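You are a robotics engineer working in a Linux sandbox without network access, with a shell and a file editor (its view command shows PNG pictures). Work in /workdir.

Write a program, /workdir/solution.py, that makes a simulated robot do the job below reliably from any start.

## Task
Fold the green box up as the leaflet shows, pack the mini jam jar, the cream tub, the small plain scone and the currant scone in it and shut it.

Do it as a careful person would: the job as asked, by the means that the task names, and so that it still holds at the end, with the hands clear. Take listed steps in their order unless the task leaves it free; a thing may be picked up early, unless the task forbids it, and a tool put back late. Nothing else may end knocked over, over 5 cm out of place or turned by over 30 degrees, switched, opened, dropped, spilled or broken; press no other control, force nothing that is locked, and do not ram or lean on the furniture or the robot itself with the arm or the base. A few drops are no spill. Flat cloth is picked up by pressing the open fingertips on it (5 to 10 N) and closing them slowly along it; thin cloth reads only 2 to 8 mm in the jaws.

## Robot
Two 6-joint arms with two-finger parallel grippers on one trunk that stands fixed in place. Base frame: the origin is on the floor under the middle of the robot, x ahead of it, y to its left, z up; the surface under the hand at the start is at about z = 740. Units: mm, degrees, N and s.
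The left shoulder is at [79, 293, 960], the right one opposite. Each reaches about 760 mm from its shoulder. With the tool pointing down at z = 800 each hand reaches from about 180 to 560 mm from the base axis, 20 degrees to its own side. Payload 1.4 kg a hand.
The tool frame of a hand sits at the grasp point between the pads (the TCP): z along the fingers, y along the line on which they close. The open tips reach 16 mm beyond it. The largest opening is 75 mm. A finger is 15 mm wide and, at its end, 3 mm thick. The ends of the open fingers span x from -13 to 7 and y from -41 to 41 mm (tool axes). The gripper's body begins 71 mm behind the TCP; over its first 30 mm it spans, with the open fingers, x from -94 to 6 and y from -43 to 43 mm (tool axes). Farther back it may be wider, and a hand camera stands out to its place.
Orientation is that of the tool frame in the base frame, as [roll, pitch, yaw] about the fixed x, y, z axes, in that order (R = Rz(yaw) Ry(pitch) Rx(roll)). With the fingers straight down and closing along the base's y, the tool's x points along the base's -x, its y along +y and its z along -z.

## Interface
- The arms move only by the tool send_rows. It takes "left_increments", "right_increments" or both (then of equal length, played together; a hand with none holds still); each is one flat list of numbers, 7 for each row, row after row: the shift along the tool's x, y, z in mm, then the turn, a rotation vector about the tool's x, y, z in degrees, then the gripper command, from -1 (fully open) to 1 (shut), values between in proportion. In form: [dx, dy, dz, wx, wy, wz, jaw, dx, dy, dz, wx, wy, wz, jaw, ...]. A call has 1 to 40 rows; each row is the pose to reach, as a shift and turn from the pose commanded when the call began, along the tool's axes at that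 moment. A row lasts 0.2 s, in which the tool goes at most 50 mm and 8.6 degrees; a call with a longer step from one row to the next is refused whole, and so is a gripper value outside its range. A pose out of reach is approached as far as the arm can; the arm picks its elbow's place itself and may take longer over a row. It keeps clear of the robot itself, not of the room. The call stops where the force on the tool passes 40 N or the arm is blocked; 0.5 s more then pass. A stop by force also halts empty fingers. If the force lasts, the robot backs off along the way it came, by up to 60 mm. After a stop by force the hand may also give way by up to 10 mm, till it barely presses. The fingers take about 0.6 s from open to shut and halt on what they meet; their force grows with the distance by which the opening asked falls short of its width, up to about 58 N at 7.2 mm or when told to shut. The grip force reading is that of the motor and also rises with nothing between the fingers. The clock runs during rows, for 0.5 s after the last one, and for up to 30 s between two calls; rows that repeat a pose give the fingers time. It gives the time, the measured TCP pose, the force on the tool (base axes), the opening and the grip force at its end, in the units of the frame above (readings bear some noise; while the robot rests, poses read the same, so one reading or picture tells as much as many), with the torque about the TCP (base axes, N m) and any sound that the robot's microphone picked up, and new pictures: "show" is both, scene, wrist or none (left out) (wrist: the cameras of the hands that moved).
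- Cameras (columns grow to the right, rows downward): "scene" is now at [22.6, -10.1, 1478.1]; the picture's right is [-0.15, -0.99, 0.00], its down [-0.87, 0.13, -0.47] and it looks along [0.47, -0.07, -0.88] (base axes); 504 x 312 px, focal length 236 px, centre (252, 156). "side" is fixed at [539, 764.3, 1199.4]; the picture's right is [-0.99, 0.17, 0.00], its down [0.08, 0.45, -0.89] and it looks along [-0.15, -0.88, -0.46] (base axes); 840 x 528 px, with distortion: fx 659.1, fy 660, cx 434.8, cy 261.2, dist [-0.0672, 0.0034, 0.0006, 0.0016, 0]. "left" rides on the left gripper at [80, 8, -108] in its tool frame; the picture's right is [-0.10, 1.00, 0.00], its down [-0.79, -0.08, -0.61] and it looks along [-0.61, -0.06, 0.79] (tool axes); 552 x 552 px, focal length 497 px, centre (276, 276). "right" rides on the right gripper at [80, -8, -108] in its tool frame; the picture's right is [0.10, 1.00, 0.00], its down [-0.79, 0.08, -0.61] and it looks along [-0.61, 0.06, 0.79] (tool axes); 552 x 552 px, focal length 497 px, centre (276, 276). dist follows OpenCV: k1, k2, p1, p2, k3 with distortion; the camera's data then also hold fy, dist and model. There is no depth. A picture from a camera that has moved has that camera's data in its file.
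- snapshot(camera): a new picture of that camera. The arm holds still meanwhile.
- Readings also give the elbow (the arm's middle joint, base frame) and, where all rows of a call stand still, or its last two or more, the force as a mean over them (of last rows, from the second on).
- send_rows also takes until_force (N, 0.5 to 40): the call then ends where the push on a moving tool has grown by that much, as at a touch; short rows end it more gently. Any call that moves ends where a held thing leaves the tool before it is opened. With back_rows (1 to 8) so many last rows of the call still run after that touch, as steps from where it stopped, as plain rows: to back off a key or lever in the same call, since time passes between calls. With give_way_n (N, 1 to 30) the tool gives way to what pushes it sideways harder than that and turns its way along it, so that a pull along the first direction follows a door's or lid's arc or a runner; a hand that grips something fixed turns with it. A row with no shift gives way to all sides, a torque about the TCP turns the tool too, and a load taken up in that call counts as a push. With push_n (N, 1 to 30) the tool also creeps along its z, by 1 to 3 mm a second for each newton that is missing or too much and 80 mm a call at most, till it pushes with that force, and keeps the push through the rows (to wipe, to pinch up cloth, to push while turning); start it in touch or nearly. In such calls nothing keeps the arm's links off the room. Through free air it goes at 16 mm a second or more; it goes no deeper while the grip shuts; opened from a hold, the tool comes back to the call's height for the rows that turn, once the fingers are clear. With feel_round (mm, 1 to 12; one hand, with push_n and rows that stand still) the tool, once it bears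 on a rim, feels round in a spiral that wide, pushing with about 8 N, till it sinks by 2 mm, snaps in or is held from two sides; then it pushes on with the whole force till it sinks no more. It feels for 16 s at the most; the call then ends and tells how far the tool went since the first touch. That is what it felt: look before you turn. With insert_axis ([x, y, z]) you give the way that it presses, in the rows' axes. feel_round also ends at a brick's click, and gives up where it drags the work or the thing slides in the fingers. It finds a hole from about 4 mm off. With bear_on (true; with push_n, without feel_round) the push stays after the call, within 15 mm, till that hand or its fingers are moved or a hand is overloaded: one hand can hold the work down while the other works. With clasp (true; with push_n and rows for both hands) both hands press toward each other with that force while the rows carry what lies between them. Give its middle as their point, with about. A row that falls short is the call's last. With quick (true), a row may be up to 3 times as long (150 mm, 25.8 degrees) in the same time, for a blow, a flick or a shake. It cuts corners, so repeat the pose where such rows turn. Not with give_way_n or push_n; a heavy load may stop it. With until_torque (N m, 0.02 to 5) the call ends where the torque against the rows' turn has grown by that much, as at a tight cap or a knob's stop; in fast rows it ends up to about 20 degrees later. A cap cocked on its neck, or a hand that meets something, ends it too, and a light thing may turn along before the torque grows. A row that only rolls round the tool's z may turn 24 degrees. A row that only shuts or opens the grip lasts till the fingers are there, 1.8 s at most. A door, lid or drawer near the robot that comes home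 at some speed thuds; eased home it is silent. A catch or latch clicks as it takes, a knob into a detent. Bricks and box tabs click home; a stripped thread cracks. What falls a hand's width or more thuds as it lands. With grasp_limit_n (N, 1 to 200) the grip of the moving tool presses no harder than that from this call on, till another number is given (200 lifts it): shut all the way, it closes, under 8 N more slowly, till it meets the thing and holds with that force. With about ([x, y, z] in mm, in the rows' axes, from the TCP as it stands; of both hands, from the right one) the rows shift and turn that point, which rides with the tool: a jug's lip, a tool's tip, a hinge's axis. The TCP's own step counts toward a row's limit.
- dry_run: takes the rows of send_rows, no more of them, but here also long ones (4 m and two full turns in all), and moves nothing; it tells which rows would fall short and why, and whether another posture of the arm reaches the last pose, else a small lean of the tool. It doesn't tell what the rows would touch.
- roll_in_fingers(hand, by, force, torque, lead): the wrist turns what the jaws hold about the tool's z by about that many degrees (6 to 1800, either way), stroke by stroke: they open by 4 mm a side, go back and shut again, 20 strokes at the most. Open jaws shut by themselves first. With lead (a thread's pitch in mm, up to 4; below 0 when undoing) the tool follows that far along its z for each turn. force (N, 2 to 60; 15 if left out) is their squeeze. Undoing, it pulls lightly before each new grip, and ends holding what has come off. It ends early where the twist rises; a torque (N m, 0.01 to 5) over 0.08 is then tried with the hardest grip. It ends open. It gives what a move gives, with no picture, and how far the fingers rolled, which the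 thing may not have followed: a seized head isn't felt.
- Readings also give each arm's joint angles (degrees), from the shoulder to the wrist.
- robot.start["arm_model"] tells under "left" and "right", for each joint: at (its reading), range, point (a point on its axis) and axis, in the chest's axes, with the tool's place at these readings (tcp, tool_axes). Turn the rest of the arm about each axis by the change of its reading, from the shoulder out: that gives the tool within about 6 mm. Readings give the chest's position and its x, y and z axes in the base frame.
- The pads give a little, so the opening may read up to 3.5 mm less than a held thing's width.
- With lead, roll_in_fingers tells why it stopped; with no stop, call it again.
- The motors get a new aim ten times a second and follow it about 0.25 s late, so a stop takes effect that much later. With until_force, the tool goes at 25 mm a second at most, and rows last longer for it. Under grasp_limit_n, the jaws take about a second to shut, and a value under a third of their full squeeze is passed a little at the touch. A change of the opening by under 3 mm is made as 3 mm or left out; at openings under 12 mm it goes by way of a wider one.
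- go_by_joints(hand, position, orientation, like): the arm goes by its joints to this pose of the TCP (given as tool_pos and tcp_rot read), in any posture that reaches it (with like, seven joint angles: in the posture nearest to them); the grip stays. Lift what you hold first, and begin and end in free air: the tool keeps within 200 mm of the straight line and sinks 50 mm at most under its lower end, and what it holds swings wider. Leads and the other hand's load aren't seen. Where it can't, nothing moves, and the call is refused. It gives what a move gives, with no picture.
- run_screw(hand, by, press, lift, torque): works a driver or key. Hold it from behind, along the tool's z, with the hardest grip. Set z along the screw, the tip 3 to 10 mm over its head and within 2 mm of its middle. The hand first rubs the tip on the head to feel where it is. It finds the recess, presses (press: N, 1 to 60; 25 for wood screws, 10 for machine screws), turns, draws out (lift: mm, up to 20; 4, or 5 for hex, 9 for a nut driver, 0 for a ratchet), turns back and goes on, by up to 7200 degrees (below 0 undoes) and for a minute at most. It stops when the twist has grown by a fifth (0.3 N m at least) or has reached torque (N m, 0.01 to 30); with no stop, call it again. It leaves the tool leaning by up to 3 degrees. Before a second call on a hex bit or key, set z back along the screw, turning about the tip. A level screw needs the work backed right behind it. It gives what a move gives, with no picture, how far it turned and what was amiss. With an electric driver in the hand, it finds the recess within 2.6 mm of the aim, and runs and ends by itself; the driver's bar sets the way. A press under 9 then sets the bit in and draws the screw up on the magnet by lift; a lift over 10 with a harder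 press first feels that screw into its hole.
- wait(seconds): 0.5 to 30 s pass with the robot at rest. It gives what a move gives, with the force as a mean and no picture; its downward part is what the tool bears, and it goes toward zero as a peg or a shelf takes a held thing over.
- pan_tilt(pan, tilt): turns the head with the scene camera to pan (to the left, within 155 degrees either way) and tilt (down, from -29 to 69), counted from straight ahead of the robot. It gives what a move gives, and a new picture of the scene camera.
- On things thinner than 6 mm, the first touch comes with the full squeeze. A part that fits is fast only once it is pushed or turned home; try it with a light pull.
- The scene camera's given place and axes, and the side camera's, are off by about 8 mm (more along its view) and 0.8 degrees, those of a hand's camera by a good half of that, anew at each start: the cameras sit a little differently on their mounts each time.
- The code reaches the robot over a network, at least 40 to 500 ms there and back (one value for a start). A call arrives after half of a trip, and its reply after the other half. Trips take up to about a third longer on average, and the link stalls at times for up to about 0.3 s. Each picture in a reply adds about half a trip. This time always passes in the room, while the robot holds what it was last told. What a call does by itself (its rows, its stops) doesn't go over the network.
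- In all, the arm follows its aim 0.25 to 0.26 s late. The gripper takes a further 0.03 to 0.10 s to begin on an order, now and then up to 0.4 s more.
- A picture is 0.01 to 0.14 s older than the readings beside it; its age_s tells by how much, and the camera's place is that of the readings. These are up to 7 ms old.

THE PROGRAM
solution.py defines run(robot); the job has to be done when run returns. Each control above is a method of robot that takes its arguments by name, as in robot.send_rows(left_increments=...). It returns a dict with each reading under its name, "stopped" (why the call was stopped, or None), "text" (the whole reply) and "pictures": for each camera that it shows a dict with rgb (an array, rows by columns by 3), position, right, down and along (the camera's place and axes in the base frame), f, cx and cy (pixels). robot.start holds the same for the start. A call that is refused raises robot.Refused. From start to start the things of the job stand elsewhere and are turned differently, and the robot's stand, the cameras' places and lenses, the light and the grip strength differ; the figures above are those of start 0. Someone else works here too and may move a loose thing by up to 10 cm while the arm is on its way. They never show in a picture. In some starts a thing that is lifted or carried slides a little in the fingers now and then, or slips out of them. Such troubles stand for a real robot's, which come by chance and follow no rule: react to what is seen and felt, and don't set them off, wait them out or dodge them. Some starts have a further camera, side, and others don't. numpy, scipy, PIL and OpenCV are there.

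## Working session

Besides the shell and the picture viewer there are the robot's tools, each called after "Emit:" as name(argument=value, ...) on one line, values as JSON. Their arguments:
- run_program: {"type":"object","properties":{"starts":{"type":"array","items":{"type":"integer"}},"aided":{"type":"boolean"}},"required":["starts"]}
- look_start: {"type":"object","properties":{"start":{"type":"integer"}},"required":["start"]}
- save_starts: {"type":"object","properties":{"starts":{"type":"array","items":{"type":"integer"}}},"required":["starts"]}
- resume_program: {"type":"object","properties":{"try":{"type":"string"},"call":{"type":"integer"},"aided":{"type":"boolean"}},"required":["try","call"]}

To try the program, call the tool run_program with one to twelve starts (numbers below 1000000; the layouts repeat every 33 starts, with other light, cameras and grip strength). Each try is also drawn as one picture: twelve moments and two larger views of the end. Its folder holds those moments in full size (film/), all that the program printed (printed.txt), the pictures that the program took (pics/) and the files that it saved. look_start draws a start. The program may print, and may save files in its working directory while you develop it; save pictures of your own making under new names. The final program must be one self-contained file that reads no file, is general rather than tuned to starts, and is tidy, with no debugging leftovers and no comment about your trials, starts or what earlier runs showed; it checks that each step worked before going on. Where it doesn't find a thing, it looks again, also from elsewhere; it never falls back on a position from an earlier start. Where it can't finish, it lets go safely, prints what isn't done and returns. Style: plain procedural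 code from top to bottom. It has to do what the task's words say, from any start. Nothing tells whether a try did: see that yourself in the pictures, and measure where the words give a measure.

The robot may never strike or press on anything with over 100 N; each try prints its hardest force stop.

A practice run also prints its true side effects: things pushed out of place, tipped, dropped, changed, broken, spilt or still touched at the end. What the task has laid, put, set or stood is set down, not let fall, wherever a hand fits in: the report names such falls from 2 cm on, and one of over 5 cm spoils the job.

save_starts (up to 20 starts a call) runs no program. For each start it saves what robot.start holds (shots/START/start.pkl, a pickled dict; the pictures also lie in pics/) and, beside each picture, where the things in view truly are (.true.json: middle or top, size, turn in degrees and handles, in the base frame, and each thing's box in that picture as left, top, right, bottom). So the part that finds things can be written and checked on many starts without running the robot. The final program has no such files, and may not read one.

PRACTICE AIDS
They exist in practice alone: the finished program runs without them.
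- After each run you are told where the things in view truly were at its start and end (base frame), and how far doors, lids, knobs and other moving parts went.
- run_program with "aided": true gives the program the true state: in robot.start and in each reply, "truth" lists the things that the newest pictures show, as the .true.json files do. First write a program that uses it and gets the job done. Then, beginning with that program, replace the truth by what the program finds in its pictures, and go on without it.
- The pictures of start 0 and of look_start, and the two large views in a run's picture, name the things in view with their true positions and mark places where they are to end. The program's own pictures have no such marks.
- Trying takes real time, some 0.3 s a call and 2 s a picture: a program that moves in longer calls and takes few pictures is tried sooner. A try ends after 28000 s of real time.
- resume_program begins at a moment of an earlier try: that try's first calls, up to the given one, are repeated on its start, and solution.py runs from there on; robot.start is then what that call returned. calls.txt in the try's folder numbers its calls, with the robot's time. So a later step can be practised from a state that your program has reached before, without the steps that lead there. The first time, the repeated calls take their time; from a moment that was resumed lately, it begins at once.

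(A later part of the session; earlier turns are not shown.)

```bash
cd /workdir && wc -l src/*.py && ls runs | tail -5
```

```text
   53 src/a_base.py
  240 src/b_model.py
  217 src/c_move.py
  231 src/d_see.py
  112 src/e_find.py
  389 src/f_carry.py
  466 src/g_fold.py
  202 src/h_shut.py
 1910 total
078_start2
079_start2
080_start2
081_start2
082_start2
```

```bash
cd /workdir && cat src/h_shut.py
```

```text
# ---------------------------------------------------------------- packing

# The places in the box, back row first, and the leans with which a hand gets down to each row.
BACK_LEANS, FRONT_LEANS = (44, 47), (19, 24, 28)
SLOTS_IN_BOX = (((-42, 24), BACK_LEANS), ((18, 24), BACK_LEANS), ((44, -22), FRONT_LEANS), ((-16, -22), FRONT_LEANS))


def pack_next(slot, leans):
    """Put the handiest of the things that are still out at a place in the box. Returns whether one is there."""
    waiting = [name for name in THINGS if name not in S.packed]
    find_things(waiting)
    glance()
    costs = {name: [best_grasp(name, S.things[name], HANDS, row)[0] for row in (leans, FRONT_LEANS)] for name in waiting}
    name = min(waiting, key=lambda n: 2 * costs[n][0] - min(costs[n][1], 15))
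    held = pick(name, HANDS, leans) if costs[name][0] < 20 else None
    if held is None:
        park(name, np.linalg.norm(TABLE - S.x[BOX][:2], axis=2) < 250)
        return False
    hand, lean = held
    side = np.sign(to_box(tip(hand))[0])
    beside, over, p = (grasp_pose(place, 0, lean, z=z) for place, z in (
        ((side * 235, -25), 98), ((slot[0], min(slot[1], -5)), 98), (slot, TIPS_UP + CARD + 1)))
    over[4] = p[4] = -8 * np.round(slot[0] / 45)
    beside, over, p = on_box(beside), on_box(over), on_box(p)
    carry(hand, name, beside)
    bring(hand, beside, over)
    arrived = set_down(hand, name, changed(p, z=58), p)
    if arrived:
        move(hand, changed(over, gap=here(hand)[6]), changed(beside, z=140), step=25)
        S.things[name] = on_box(pose(*slot, 0))[:2]
        S.packed.append(name)
    return arrived


def pack():
    for slot, leans in SLOTS_IN_BOX:
        if not any(pack_next(slot, leans) for _ in range(6)):
            raise Failed("the things could not be put in the box")
        save(f"packed{len(S.packed)}")  #DEV
    rest()
    glance()


# ---------------------------------------------------------------- wings, tuck flap and lid

def tuck_grip(hand, lid, tuck, gap=0, force=0):
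    """The jaws on the tuck flap, pushing toward the lid's crease."""
    s, angles = SIDE[hand], {"lid": lid, "tuck": tuck}
    p = astride(angles, "tuck", (s * 55, TUCK_Y + 32), 90 - s * 60, -s, gap)
    way = on_panel(angles, "lid", (s * 55, LID_Y))[0] - p[:3]
    return changed(p, push=way / np.linalg.norm(way) * force)


def hold_tuck(hand):
    for _ in range(3):
        p = tuck_grip(hand, crease("lid"), crease("tuck"), 50)
        away = -tool_pose(p)[1][:, 2]
        travel(hand, changed(p, 75 * away), 150)
        move(hand, p, step=25)
        set_jaws(hand, 0)
        state(hand, "tuck")  #DEV
        if grips_card(hand):
            move(hand, tuck_grip(hand, -1, 0, 0, 5), step=10)
            expect_crease("lid", -1, 1.5)
            expect_crease("tuck", 0, 2)
            return
        leave_tuck(hand)
        glance(("lid", -20, 30))
    raise Failed("the lid could not be gripped")


def leave_tuck(hand, gap=40):
    p = changed(here(hand), gap=gap)
    move(hand, changed(here(hand)), p, p, changed(p, -75 * tool_pose(p)[1][:, 2]), step=20)


def fold_wing(hand):
    """Get behind a wing and press it flat on the lid, so that it stays turned in."""
    s, name = SIDE[hand], hand + " wing"

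    def at(angle, force=0):
        heading, tilt = (np.interp(angle, (0, 90, 172), v) for v in ((7, -20, -68), (54, 54, 48)))
        return touch({name: angle}, name, (s * (WING_X + 43), LID_Y + 62), -5, s * 85,
                     (s * tilt * cos(heading), tilt * sin(heading)), force)

    for _ in range(3):
        start = min(crease(name), 60) - 14
        travel(hand, changed(at(start), box_shift(s * 55, -30, 10)), 140)
        move(hand, changed(at(start), box_shift(s * 35, 0, 0)), at(start), step=25)
        move(hand, *[at(a, np.interp(a - start, (0, 35, 70, 190), (0, 1, 1.8, 2.6))) for a in np.arange(start + 20, 165, 20)],
             at(172, 2.6), at(172, 2.6), step=14)
        peek("flat", "scene+" + hand)  #DEV
        move(hand, at(150, 1), at(120), at(85), changed(at(85), box_shift(s * 50, -30, 20)), step=20)
        expect_crease(name, 97, 2)
        inspect(hand, (name, 0, 110))
        if crease(name) > 88:
            return
    raise Failed(f"the {name} does not stay in")


def fold_wings():
    """One hand holds the lid up by its tuck flap while the other folds a wing. Last, bend the flap."""
    hold_tuck("right")
    fold_wing("left")
    hold_tuck("left")
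    leave_tuck("right")
    fold_wing("right")
    move("left", *[tuck_grip("left", lid, tuck, 0, 5) for lid, tuck in ((-3, 15), (-5, 45), (-6, 70), (-6, 86))], step=12)
    peek("bent", "scene+right")  #DEV
    move("left", tuck_grip("left", -4, 64, 0, 2), tuck_grip("left", -2, 46), step=12)
    leave_tuck("left", 30)
    expect_crease("lid", -2, 4)
    expect_crease("tuck", 40, 4)
    inspect("left", ("lid", -15, 20), ("tuck", 0, 70))


def press_side(hand):
    """Hold the box down by the top of a side wall."""
    s = SIDE[hand]
    p = on_box(pose(s * 99.5, -22, 68, 0, (s * 27, -5)))
    travel(hand, changed(p, z=80), 130)
    move(hand, p, changed(p, push=-8 * Z), changed(p, push=-18 * Z), step=8)


def crush_tuck(hand):
    """Push the tuck flap's edge toward the lid's crease, which bends the flap and not the lid."""
    def at(lid, tuck, force=0, short=0):
        angles = {"lid": lid, "tuck": tuck}
        edge = on_panel(angles, "tuck", (0, 307.8), -1.5)[0]
        way = on_panel(angles, "lid", (0, LID_Y))[0] - edge
        way /= np.linalg.norm(way)
        p = on_box(pose(0, 0, 0, 0, (SIDE[hand] * 22, -max(lid + tuck - 128, 0)), bear=15))
        return changed(p, edge - p[:3] - tool_pose(p)[1] @ (-21.4, 0, -15.4) - way * short, push=way * force)

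    lid, tuck = crease("lid"), crease("tuck")
    travel(hand, changed(at(lid + 5, tuck, short=15), box_shift(90, -60, -10)), 150)
    move(hand, changed(at(lid + 5, tuck, short=15), box_shift(0, -30, 0)), at(lid + 3, tuck, short=8), at(lid + 3, tuck), step=25)
    for stage in ((17, tuck + 6, 1.5), (24, max(tuck + 12, 70), 2.2), (24, 95, 2.5), (24, 117, 3.5), (24, 117, 5)):
        move(hand, at(*stage), step=10)
        peek(stage, "scene+" + hand)  #DEV
    move(hand, at(22, 100, 1), at(17, 62), at(17, 55, short=15), changed(at(17, 55, short=15), box_shift(30, -45, 0)), step=15)
    expect_crease("lid", 0, 5)
    expect_crease("tuck", 57, 3)
    inspect(hand, ("lid", -15, 30), ("tuck", 30, 80))


def cage_pose(hand, lid, tuck, effort=0, slack=0):
    """One fingertip on the tuck flap, with the push that holds both creases; the other over the lid."""
    s, angles = SIDE[hand], {"lid": lid, "tuck": tuck}
    lean = s * np.interp(lid, (0, 50), (32, 12)), -np.interp(lid, (0, 66), (8, 30))
    p = touch(angles, "tuck", (s * 35, TUCK_Y + 34), -1.5, s * 90, lean, 0, 0, -s)
    place, axes = on_panel(angles, "lid", (0, 200), -1.5)
    gap = (place - p[:3]) @ axes[:, 2] / (-s * tool_pose(p)[1][:, 1] @ axes[:, 2]) + slack
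    levers = [np.cross(axes[:, 0], p[:3] - on_panel(angles, name, (0, y))[0])
              for name, y in (("lid", LID_Y), ("tuck", TUCK_Y))]
    moments = 56 + 0.8 * lid - 45 * sin(lid), 1.9 * min(20 + tuck - crease("tuck"), 28 + 0.4 * tuck)
    return changed(p, gap=np.clip(gap, 0, 75), push=effort * np.linalg.pinv(levers) @ moments)


def close_lid(hand):
    """Steer the tuck flap in behind the front wall, and press the lid down with the other finger."""
    s, lid, tuck = SIDE[hand], crease("lid"), crease("tuck")
    p = changed(cage_pose(hand, lid, tuck), gap=55)
    travel(hand, changed(p, box_shift(s * 60, -110, 0), z=238), 238)
    move(hand, changed(p, z=238), p, step=15)
    lids = np.linspace(max(lid, 0), 66, 14)[1:]
    steer(hand, [cage_pose(hand, a, np.interp(k, (-1, 1, 4, 7), (tuck, 80, 102, 111)), 1, max(12 - 3 * k, 0))
                 for k, a in enumerate(lids)])
    save("entered")  #DEV
    p = here(hand)
    p[:3], p[7] = p[:3] + tool_pose(p)[1][:, 1] * p[7] * p[6], -p[7]
    S.arm[hand].goal, out = p, np.linalg.norm(p[:3] - on_panel({}, "lid", (s * 35, LID_Y))[0])
    for angle, lean, force in ((66, 22, 1.5), (73, 10, 2), (82, 8, 2.5), (90, 8, 3), (90, 8, 8)):
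        move(hand, touch({"lid": angle}, "lid", (s * 35, LID_Y + out), -1.5, s * 90, (s * 12, -lean), force, 75, s), step=6)
        state(hand, angle); peek("", "scene+" + hand)  #DEV
    let_go(hand, 75, (s * 40, -20, 100))
    expect_crease("lid", 90, 2)
    expect_crease("tuck", 90, 2)
    inspect(hand, ("lid", 30, 92))


def shut():
    fold_wings()
    save("wings")  #DEV
    press_side("left")
    crush_tuck("right")
    save("tuck")  #DEV
    close_lid("right")
    let_go("left", 0, (-20, 0, 90))
    rest()
    glance(("lid", 30, 92))


def run(robot):
    set_up(robot)
    get_ready()
    save("ready")  #DEV
    fold_box()
    save("box")  #DEV
    pack()
    save("packed")  #DEV
    shut()
```

```bash
cd /workdir && cat src/a_base.py src/b_model.py src/c_move.py
```

```text
"""Fold the flat mailer box, pack the four cream-tea things in it and shut it.

Lengths are in mm and angles in degrees. The work is done in the table frame: x to the robot's
right, y ahead of it, z up from the table top. The box frame has its origin in the middle of the
box's floor, x toward its right side wall and y toward its lid.
"""
from types import SimpleNamespace

import cv2
import numpy as np
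from scipy import ndimage
from scipy.spatial.transform import Rotation

HANDS = ("left", "right")
SIDE = {"left": -1, "right": 1}
OTHER = {"left": "right", "right": "left"}
TABLE_AXES = np.array([[0.0, -1, 0], [1, 0, 0], [0, 0, 1]])
TABLE_ORIGIN = np.array([0.0, 0, 740])
X, Y, Z = np.eye(3)

S = SimpleNamespace()


class Failed(Exception):
    """A step could not be done."""


def turn(vector):
    """Rotation matrix of a rotation vector."""
    return cv2.Rodrigues(np.radians(np.array(vector, float)))[0]


def turn_vector(matrix):
    return Rotation.from_matrix(matrix).as_rotvec(degrees=True)


def turned(point, angle):
    """A point of the plane, turned about the origin."""
    return np.asarray(point, float) @ turn(Z * angle)[:2, :2].T


def sin(angle):
    return np.sin(np.radians(angle))


def cos(angle):
    return np.cos(np.radians(angle))


def wrap(angle):
    return (angle + 180) % 360 - 180


# ---------------------------------------------------------------- the blank

CARD = 3.0
WALL_Y, WALL_HIGH, LID_Y, TUCK_Y = 61.5, 65.8, 127.3, 247.5
EAR_X, SIDE_X, TOP_X, INNER_X, EDGE_X, WING_X = 99.6, 103.3, 169.3, 176.0, 237.9, 91.3


def mirrored(outline, x=-1, y=1):
    return [(x * a, y * b) for a, b in reversed(outline)]


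def whole(half, x=-1, y=1):
    return half + mirrored(half, x, y)


def make_panels():
    """Name -> parent, a point and the axis of its crease, and its outline on the flat blank."""
    ear = [(EAR_X, 64.2), (151, 64.2), (155.4, 68), (155.4, 110), (128, 123.3), (EAR_X, 125)]
    wing = [(WING_X, 129.5), (105, 133), (117, 140.3), (132, 156), (147.4, 181), (147.4, 221),
            (WING_X, 240)]
    tuck = [(87, TUCK_Y), (87, 288), (84, 297.5), (77, 304.5), (67, 307.8)]
    front = [(0, -117), (7, -119), (10.5, -127), (EAR_X, -127), (EAR_X, -WALL_Y)]
    panels = {
        "floor": (None, (0, WALL_Y), -X, whole([(SIDE_X, -WALL_Y), (SIDE_X, WALL_Y)])),
        "front": ("floor", (0, -WALL_Y), -X, front + mirrored(front[1:])),
        "back": ("floor", (0, WALL_Y), X, whole([(EAR_X, WALL_Y), (EAR_X, LID_Y)])),
        "lid": ("back", (0, LID_Y), X, whole([(WING_X, LID_Y), (WING_X, TUCK_Y)])),
        "tuck": ("lid", (0, TUCK_Y), X, whole(tuck)),
    }
    for hand, s in SIDE.items():
        for name, parent, x, outline in (
                ("outer", "floor", SIDE_X, whole([(SIDE_X, -62.5), (TOP_X, -62.5)], 1, -1)),
                ("top", hand + " outer", TOP_X, whole([(TOP_X, -59), (INNER_X, -58.7)], 1, -1)),
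                ("inner", hand + " top", INNER_X, whole([(INNER_X, -58.7), (EDGE_X, -55.8)], 1, -1)),
                ("front ear", "front", EAR_X, mirrored(ear, 1, -1)),
                ("back ear", "back", EAR_X, ear),
                ("wing", "lid", WING_X, wing)):
            panels[f"{hand} {name}"] = (parent, (s * x, 0), -s * Y,
                                        outline if s > 0 else mirrored(outline))
    return panels


PANELS = make_panels()
NAMES = list(PANELS)
SLOTS = [[(x, y), (x, y + 25.5), (x + 5.5, y + 25.5), (x + 5.5, y)]
         for x in (-98.5, 93) for y in (-45, 19.5)]


def make_blank_map():
    """Picture of the flat blank, 2 pixels a mm, that holds each panel's number plus one."""
    image = np.zeros((1300, 1300), np.uint8)
    shapes = [(k + 1, PANELS[name][3]) for k, name in enumerate(NAMES)] + [(0, s) for s in SLOTS]
    for value, outline in shapes:
        cv2.fillPoly(image, [np.int32((np.array(outline) + 325) * 16)], value, shift=3)
    return image


BLANK_MAP = make_blank_map()


def panel_at(points):
    """Number of the panel at each point of the flat blank, -1 where there is none."""
    cell = np.clip(np.round((points[..., :2] + 325) * 2), 0, 1299).astype(int)
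    return BLANK_MAP[cell[..., 1], cell[..., 0]].astype(int) - 1


def make_edges():
    """Points along all panels' edges: panel, place, outward normal, and whether the edge is cut."""
    shapes = [(k, PANELS[name][3]) for k, name in enumerate(NAMES)] + [(0, s) for s in SLOTS]
    rows = []
    for k, outline in shapes:
        corners = np.array(outline, float)
        for a, b in zip(corners, np.roll(corners, -1, 0)):
            length = np.linalg.norm(b - a)
            count = int(length / 4.5)
            normal = np.array([b[1] - a[1], a[0] - b[0]]) / length
            rows += [(k, *(a + (b - a) * (i + 0.5) / count), 0, *normal, 0) for i in range(count)]
    rows = np.array(rows)
    rows = rows[(abs(rows[:, 1]) < EDGE_X - 0.5) | (abs(abs(rows[:, 2]) - 32) > 12)]
    cut = panel_at(rows[:, 1:4] + rows[:, 4:7]) < 0
    return rows[:, 0].astype(int), rows[:, 1:4], rows[:, 4:7], cut


EDGE_PANEL, EDGE_POINT, EDGE_NORMAL, EDGE_CUT = make_edges()

# The estimate is one vector: each arm's errors, the head camera's, the box's place, its creases.
# The floor's "crease" is its tilt against the table: the blank can rock back on its lid.
ARM = {"left": 0, "right": 32}
HEAD = slice(64, 70)
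BOX = slice(70, 73)
CREASE = {name: 73 + k for k, name in enumerate(NAMES)}
SIZE = 73 + len(NAMES)


def panel_frames(x):
    """Rotation and shift that take each panel's middle plane from the flat blank to the table."""
    frames = {None: (turn(Z * x[BOX][2]), np.array([*x[BOX][:2], CARD / 2]))}
    for name in NAMES:
        parent, point, axis, _ = PANELS[name]
        point = np.array([*point, 0.0])
        rotation, shift = frames[parent]
        fold = turn(axis * x[CREASE[name]])
        frames[name] = (rotation @ fold, shift + rotation @ (point - fold @ point))
    return np.array([frames[name][0] for name in NAMES]), np.array([frames[name][1] for name in NAMES])


def carries(name, child):
    """Whether folding the crease of one panel moves the other."""
    return child is not None and (name == child or carries(name, PANELS[child][0]))


CARRIED = {name: np.array([carries(name, child) for child in NAMES]) for name in CREASE}


def crease(name):
    return S.x[CREASE[name]]


def expect(index, value=None, spread=0.0, afresh=False):
    """Tell the estimate that some of its entries may have changed."""
    index = np.atleast_1d(np.arange(SIZE)[index])
    if afresh:
        S.cov[index] = 0
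        S.cov[:, index] = 0
    if value is not None:
        S.x[index] = value
    S.cov[index, index] += np.square(spread)


def expect_crease(name, angle, spread):
    expect(CREASE[name], angle, spread, afresh=True)


# ---------------------------------------------------------------- the arms

JOINTS = [0, 1, 3, 4, 5, 6]
STIFFNESS = np.array([80, 80, 80, 10, 10, 10]) * 1000.0
FRICTION_LAG = np.array([0.27, 0.7, 0.57, 0.42, 0.47, 0.42])
SERVO_BIAS = np.array([0, 0, -0.2, 0.05, 0, 0])
BACKLASH = np.array([0.17, 0.05, 0.03, 0.07, 0.04, 0.06])
# Spread of an arm's errors: joint zeros, the six links, the stand's tilt, the camera's mount.
ARM_SPREAD = np.r_[0.8, 0.8, 0.8, 2.2, 1.8, 3, [6] * 3, [2] * 15, 0.4, 0.4, 3.5, 2, 5, [0.3] * 3]
PLATFORM_Y, PLATFORM_HIGH = 160, 125
FINGERS_DOWN = np.array([[0.0, -1, 0], [-1, 0, 0], [0, 0, -1]])


def read_pose(hand):
    place = TABLE_AXES @ (np.array(S.reply[hand + "_tool_pos"]) - TABLE_ORIGIN)
    axes = Rotation.from_euler("xyz", S.reply[hand + "_tcp_rot"], degrees=True).as_matrix()
    return place, TABLE_AXES @ axes


def make_arm(hand):
    model = S.reply["arm_model"][hand]
    chest = np.array(S.reply["chest position"]) - TABLE_ORIGIN
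    axes = np.array(model["axis"])[JOINTS] @ TABLE_AXES.T
    points = (np.r_[np.array(model["point"])[JOINTS], [model["tcp"]]] + chest) @ TABLE_AXES.T
    return SimpleNamespace(
        zero=np.array(model["at"])[JOINTS], limits=np.array(model["range"])[JOINTS],
        axes=axes / np.linalg.norm(axes, axis=1)[:, None], links=np.diff(points, axis=0, prepend=0),
        tool=Rotation.from_matrix(TABLE_AXES @ np.array(model["tool_axes"]).T).as_matrix(),
        way=np.zeros(6), mount=None, mounted=False)


def chain(hand, joints, errors=np.zeros(32)):
    """The tool's place and axes at these joint angles, and each joint's point, axis and frame."""
    arm = S.arm[hand]
    frame, place = turn([*errors[24:26], 0]), arm.links[0] + errors[6:9]
    points, axes, frames = [], [], []
    for i in range(6):
        points.append(place)
        axes.append(frame @ arm.axes[i])
        frame = frame @ turn(arm.axes[i] * (joints[i] + errors[i] - arm.zero[i]))
        frames.append(frame)
        place = place + frame @ (arm.links[i + 1] + (errors[9 + 3 * i:12 + 3 * i] if i < 5 else 0))
    return place, frame @ arm.tool, np.array(points), np.array(axes), frames


def arm_errors(hand, x=None):
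    return (S.x if x is None else x)[ARM[hand]:ARM[hand] + 32]


def joint_margin(hand, joints):
    limits = S.arm[hand].limits
    return min((joints - limits[:, 0]).min(), (limits[:, 1] - joints).min())


def solve_joints(hand, place, axes, joints, errors=np.zeros(32)):
    """Joint angles for a tool pose, and how far the nearest one is from its limit."""
    for _ in range(40):
        got_place, got_axes, points, joint_axes, _ = chain(hand, joints, errors)
        miss = np.r_[place - got_place, 3.5 * turn_vector(axes @ got_axes.T)]
        if abs(miss).max() < 0.1:
            return joints, joint_margin(hand, joints)
        slope = np.r_[np.radians(np.cross(joint_axes, got_place - points)).T, 3.5 * joint_axes.T]
        step = np.linalg.solve(slope.T @ slope + 0.005 * np.eye(6), slope.T @ miss)
        joints = joints + step * min(1, 20 / abs(step).max())
    return joints, -99.0


def read_joints(hand):
    rough = np.array(S.reply[hand + "_joint angles"])[JOINTS]
    return solve_joints(hand, *read_pose(hand), rough)[0]


def link_angles(hand):
    return read_joints(hand) - BACKLASH * S.arm[hand].way


def true_pose(hand):
    return chain(hand, link_angles(hand), arm_errors(hand))[:2]


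def body_spheres(hand, joints, gap):
    """The gripper, its camera, the wrist and the forearm as rows of centre and radius."""
    place, axes, points, _, _ = chain(hand, joints, arm_errors(hand))
    rods = [((-43, 0, -95), (-43, 0, -175), 31), ((-10, 0, -112), (70, 0, -112), 10),
            ((87, 0, -112), (87, 0, -112), 24)]
    for s in (-1, 1):
        y = s * gap / 2
        rods += [((2, y + s * 2, 11), (0, y + s * 5, -12), 6),
                 ((-4, y + s * 9, -26), (-4, y + s * 12, -50), 12),
                 ((-12, y + s * 4, -2), (-42, y + s * 8, -33), 7),
                 ((-28, y + s * 11, -45), (-84, y + s * 11, -58), 12),
                 ((-10, s * 22, -72), (-80, s * 22, -72), 20)]
    rods = [(place + axes @ a, place + axes @ b, r) for a, b, r in rods]
    wrist = place + axes @ (-43, 0, -168)
    housing = wrist + (points[4] - wrist) * 72 / np.linalg.norm(points[4] - wrist)
    rods += [(wrist, housing, 32), (housing, points[3], 34), (points[3], points[2], 36),
             (points[2], points[1], 36)]
    return np.array([(*c, r) for a, b, r in rods
                     for c in np.linspace(a, b, int(np.linalg.norm(b - a) / r) + 2)])


def platform_room(spheres):
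    """How far a hand and its forearm are from the platform that the robot stands on."""
    beyond = np.maximum(spheres[:-7, 1:3] - (PLATFORM_Y, PLATFORM_HIGH), 0)
    return (np.linalg.norm(beyond, axis=1) - spheres[:-7, 3]).min()


# ---------------------------------------------------------------- moving

def pose(x, y, z, yaw=0, lean=(0, 0), gap=0, finger=0, push=(0, 0, 0), bear=0):
    """A hand's pose. At yaw 0 its camera is toward the robot and its jaws close along x; lean tips
    its body toward x and y. The place is that of the middle between the fingertips, or with finger
    1 or -1 that of the inner edge of the fingertip that is on the right or left at yaw 0.
    push is the force in N with which that point is to bear on what it meets there, or with bear the
    point that lies so far up the fingers."""
    return np.array([x, y, z, yaw, *lean, gap, finger, *push, bear], float)


def pose_of(point, axes, gap=0, finger=0, push=(0, 0, 0), bear=0):
    """The pose with the tool's axes as given."""
    up = -axes[:, 2]
    lean = up[:2] * np.degrees(np.arccos(min(up[2], 1))) / max(np.linalg.norm(up[:2]), 1e-9)
    level = turn([lean[1], -lean[0], 0]) @ axes
    yaw = np.degrees(np.arctan2(level[0, 0], -level[1, 0]))
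    return pose(*point, yaw, lean, gap, finger, push, bear)


def changed(p, shift=(0, 0, 0), z=None, gap=None, push=(0, 0, 0)):
    p = p.copy()
    p[:3] += shift
    p[8:11] = push
    p[2], p[6] = p[2] if z is None else z, p[6] if gap is None else gap
    return p


def on_box(p):
    """A pose given in the box frame, in the table frame."""
    x, y, yaw = S.x[BOX]
    return np.r_[turned(p[:2], yaw) + (x, y), p[2], p[3] + yaw, turned(p[4:6], yaw), p[6:8],
                 turned(p[8:10], yaw), p[10:]]


def to_box(point):
    return np.r_[turned(point[:2] - S.x[BOX][:2], -S.x[BOX][2]), point[2:3]]


def tip_offset(p):
    return np.array([2, -p[7] * p[6] / 2, 16])


def tool_pose(p):
    axes = turn([-p[5], p[4], 0]) @ turn(Z * p[3]) @ FINGERS_DOWN
    return p[:3] - axes @ tip_offset(p), axes


def tip(hand):
    """Where the point of the hand that its last pose named has truly got to."""
    place, axes = true_pose(hand)
    return place + axes @ tip_offset(S.arm[hand].goal)


def joints_for(hand, p, near=None):
    if near is None:
        out = p[:2] - S.arm[hand].links[0][:2]
        heading = -SIDE[hand] * np.degrees(np.arctan2(out[0], out[1]))
        near = np.array([heading, 30, 90, 60, 90, 0.0])
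        near[5] = heading - SIDE[hand] * p[3]
    return solve_joints(hand, *tool_pose(p), near, arm_errors(hand))


def reaches(hand, *poses, margin=4):
    return all(joints_for(hand, p)[1] > margin for p in poses)


def call(name, **arguments):
    reply = getattr(S.robot, name)(**arguments)
    S.calls += 1  #DEV
    note_truth(reply)  #DEV
    if "left_tool_pos" in reply:
        S.reply = reply
    return reply


def jump(hand, p):
    """Go by the joints through free air. This also fixes the pose that later rows start from."""
    arm = S.arm[hand]
    joints, margin = joints_for(hand, p)
    if margin < 1:
        raise Failed(f"the {hand} hand does not reach {p[:3].round()}")
    place, axes = chain(hand, joints)[:2]
    angles = Rotation.from_matrix(TABLE_AXES.T @ axes).as_euler("xyz", degrees=True)
    call("go_by_joints", hand=hand, position=(TABLE_AXES.T @ place + TABLE_ORIGIN).tolist(),
         orientation=angles.tolist(), like=np.insert(joints, 2, 0).tolist())
    arm.way = np.sign(joints - arm.joints)
    arm.command, arm.joints, arm.goal = (place, axes), joints, changed(p, gap=arm.goal[6])


def plan_rows(hand, poses, step, spin):
    """Rows along straight lines through the poses, led so as to make up for the joints' friction.
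    Fast ones slow down at the end, or the soft arm would swing."""
    arm = S.arm[hand]
    here, joints, way, rows = arm.goal, arm.joints, arm.way, []
    for number, there in enumerate(poses, 1):
        (a, a_axes), (b, b_axes) = tool_pose(here), tool_pose(there)
        swing = np.linalg.norm(turn_vector(b_axes @ a_axes.T))
        length = np.linalg.norm(b - a) + 2.5 * np.linalg.norm(there[8:11] - here[8:11])
        count = int(max(length / step, max(swing, abs(there[3] - here[3])) / spin)) + 1
        slowing = number == len(poses) and length > 30 and step > 19
        for share in 1 - np.linspace(1, 0, count * (1 + slowing) + 1)[1:] ** (1 + slowing):
            p = here + (there - here) * share
            solved, margin = joints_for(hand, p, joints)
            points, axes = chain(hand, solved, arm_errors(hand))[2:4]
            levers = p[:3] - p[11] * tool_pose(p)[1][:, 2] - points
            solved = solved + np.degrees(np.cross(axes, levers) @ p[8:11] / STIFFNESS)
            if min(margin, joint_margin(hand, solved)) < 1.5:
                raise Failed(f"the {hand} hand does not reach {p[:3].round()}")
            way, joints = np.clip(way + (solved - joints) / 0.1, -1, 1), solved
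            command = chain(hand, joints + SERVO_BIAS + (FRICTION_LAG + BACKLASH) * way)[:2]
            last = rows[-1][0] if rows else arm.command
            shift, swing = command[0] - last[0], turn_vector(command[1] @ last[1].T)
            parts = int(max(np.linalg.norm(shift) / 49, np.linalg.norm(swing) / 8.5)) + 1
            rows += [((last[0] + shift * i / parts, turn(swing * i / parts) @ last[1]), p, joints, way)
                     for i in range(1, parts + 1)]
        here = there
        note_room(hand, there)  #DEV
    return rows


def move_both(paths, step=30, spin=6, **options):
    """Play a path for each named hand. Returns False where the robot ended the call early."""
    plans = {hand: plan_rows(hand, poses, step, spin) for hand, poses in paths.items()}
    total = max(map(len, plans.values()))
    for first in range(0, total, 40):
        arguments, last = {}, min(first + 40, total)
        for hand, rows in plans.items():
            arm, numbers = S.arm[hand], []
            place, axes = arm.command
            for k in range(first, last):
                arm.command, arm.goal, arm.joints, arm.way = rows[min(k, len(rows) - 1)]
                numbers += [*(arm.command[0] - place) @ axes, *turn_vector(axes.T @ arm.command[1]),
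                            np.clip(1 - arm.goal[6] / 37.5, -1, 1)]
            arguments[hand + "_increments"] = [float(n) for n in numbers]
        reply = call("send_rows", **arguments, **options)
        if reply["stopped"] or "short" in reply["text"]:
            log("STOP", reply["stopped"], [l for l in reply["text"].split("\n") if "short" in l])  #DEV
            for hand in plans:
                take_stock(hand)
            return False
    note_move(plans)  #DEV
    return True


def move(hand, *poses, **options):
    return move_both({hand: poses}, **options)


def give(hand):
    """The matrix of how many mm the point of the hand yields for each newton."""
    points, axes = chain(hand, S.arm[hand].joints)[2:4]
    levers = np.cross(axes, here(hand)[:3] - points)
    return levers.T @ (levers / STIFFNESS[:, None])


def steer(hand, poses, most=4):
    """Go through poses against a load, adding to their push what it takes to get there."""
    extra = np.zeros(3)
    for p in poses:
        for _ in range(3):
            move(hand, changed(p, push=p[8:11] + extra), step=8)
            lag = p[:3] - tip(hand)
            state(hand, (p[8:11].round(1), extra.round(1))); peek("", hand)  #DEV
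            extra = np.clip(extra + 0.6 * np.linalg.solve(give(hand) + np.eye(3), lag), -most, most)
            if np.linalg.norm(lag) < 4.5:
                break
    return np.linalg.norm(lag)


def sweep(hand, pose_at, angle, end, force, rise=0.05, most=9, stride=13):
    """Push a panel round from one angle to another. The arm is soft, so it is told both the place
    and the push, which grows by the rise for each degree and by what the hand still lags.
    Returns the last push."""
    for _ in range(int((end - angle) / stride) + 6):
        goal = min(angle + stride, end)
        p, way = pose_at(goal), (pose_at(goal + 0.5) - pose_at(goal - 0.5))[:3]
        pace = np.linalg.norm(way)
        way, force = way / pace, min(force + rise * (goal - angle), most)
        if not move(hand, changed(p, push=p[8:11] + way * force), step=14):
            break
        lag = (p[:3] - tip(hand)) @ way
        log("sweep", round(goal), "lag", round(lag, 1), "force", round(force, 1), to_box(tip(hand)))  #DEV
        angle = goal - lag / pace
        if angle > end - 3 or (goal, force) == (end, most):
            break
        force = np.clip(force + 0.7 * lag / (way @ give(hand) @ way), 0, most)
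    return force


def take_stock(hand):
    """Take the pose that the arm reads for the one it was last told."""
    arm = S.arm[hand]
    place, axes = true_pose(hand)
    arm.goal = pose_of(place + axes @ tip_offset(arm.goal), axes, *arm.goal[6:8])
    arm.command, arm.joints = read_pose(hand), read_joints(hand)


def here(hand):
    return S.arm[hand].goal.copy()


def set_up(robot):
    S.robot, S.reply = robot, robot.start
    S.calls = 0  #DEV
    S.x = np.zeros(SIZE)
    S.cov = np.diag(np.r_[ARM_SPREAD, ARM_SPREAD, [8] * 3, [0.8] * 3, np.zeros(SIZE - 70)] ** 2)
    S.arm = {hand: make_arm(hand) for hand in HANDS}
    S.things, S.packed = {}, []
    for hand, arm in S.arm.items():
        arm.goal = pose(0, 0, 0, gap=75)
        take_stock(hand)
        place, axes = read_pose(hand)
        eye, view = given_camera(S.reply["pictures"][hand])
        arm.mount = ((eye - place) @ axes, axes.T @ view)
```

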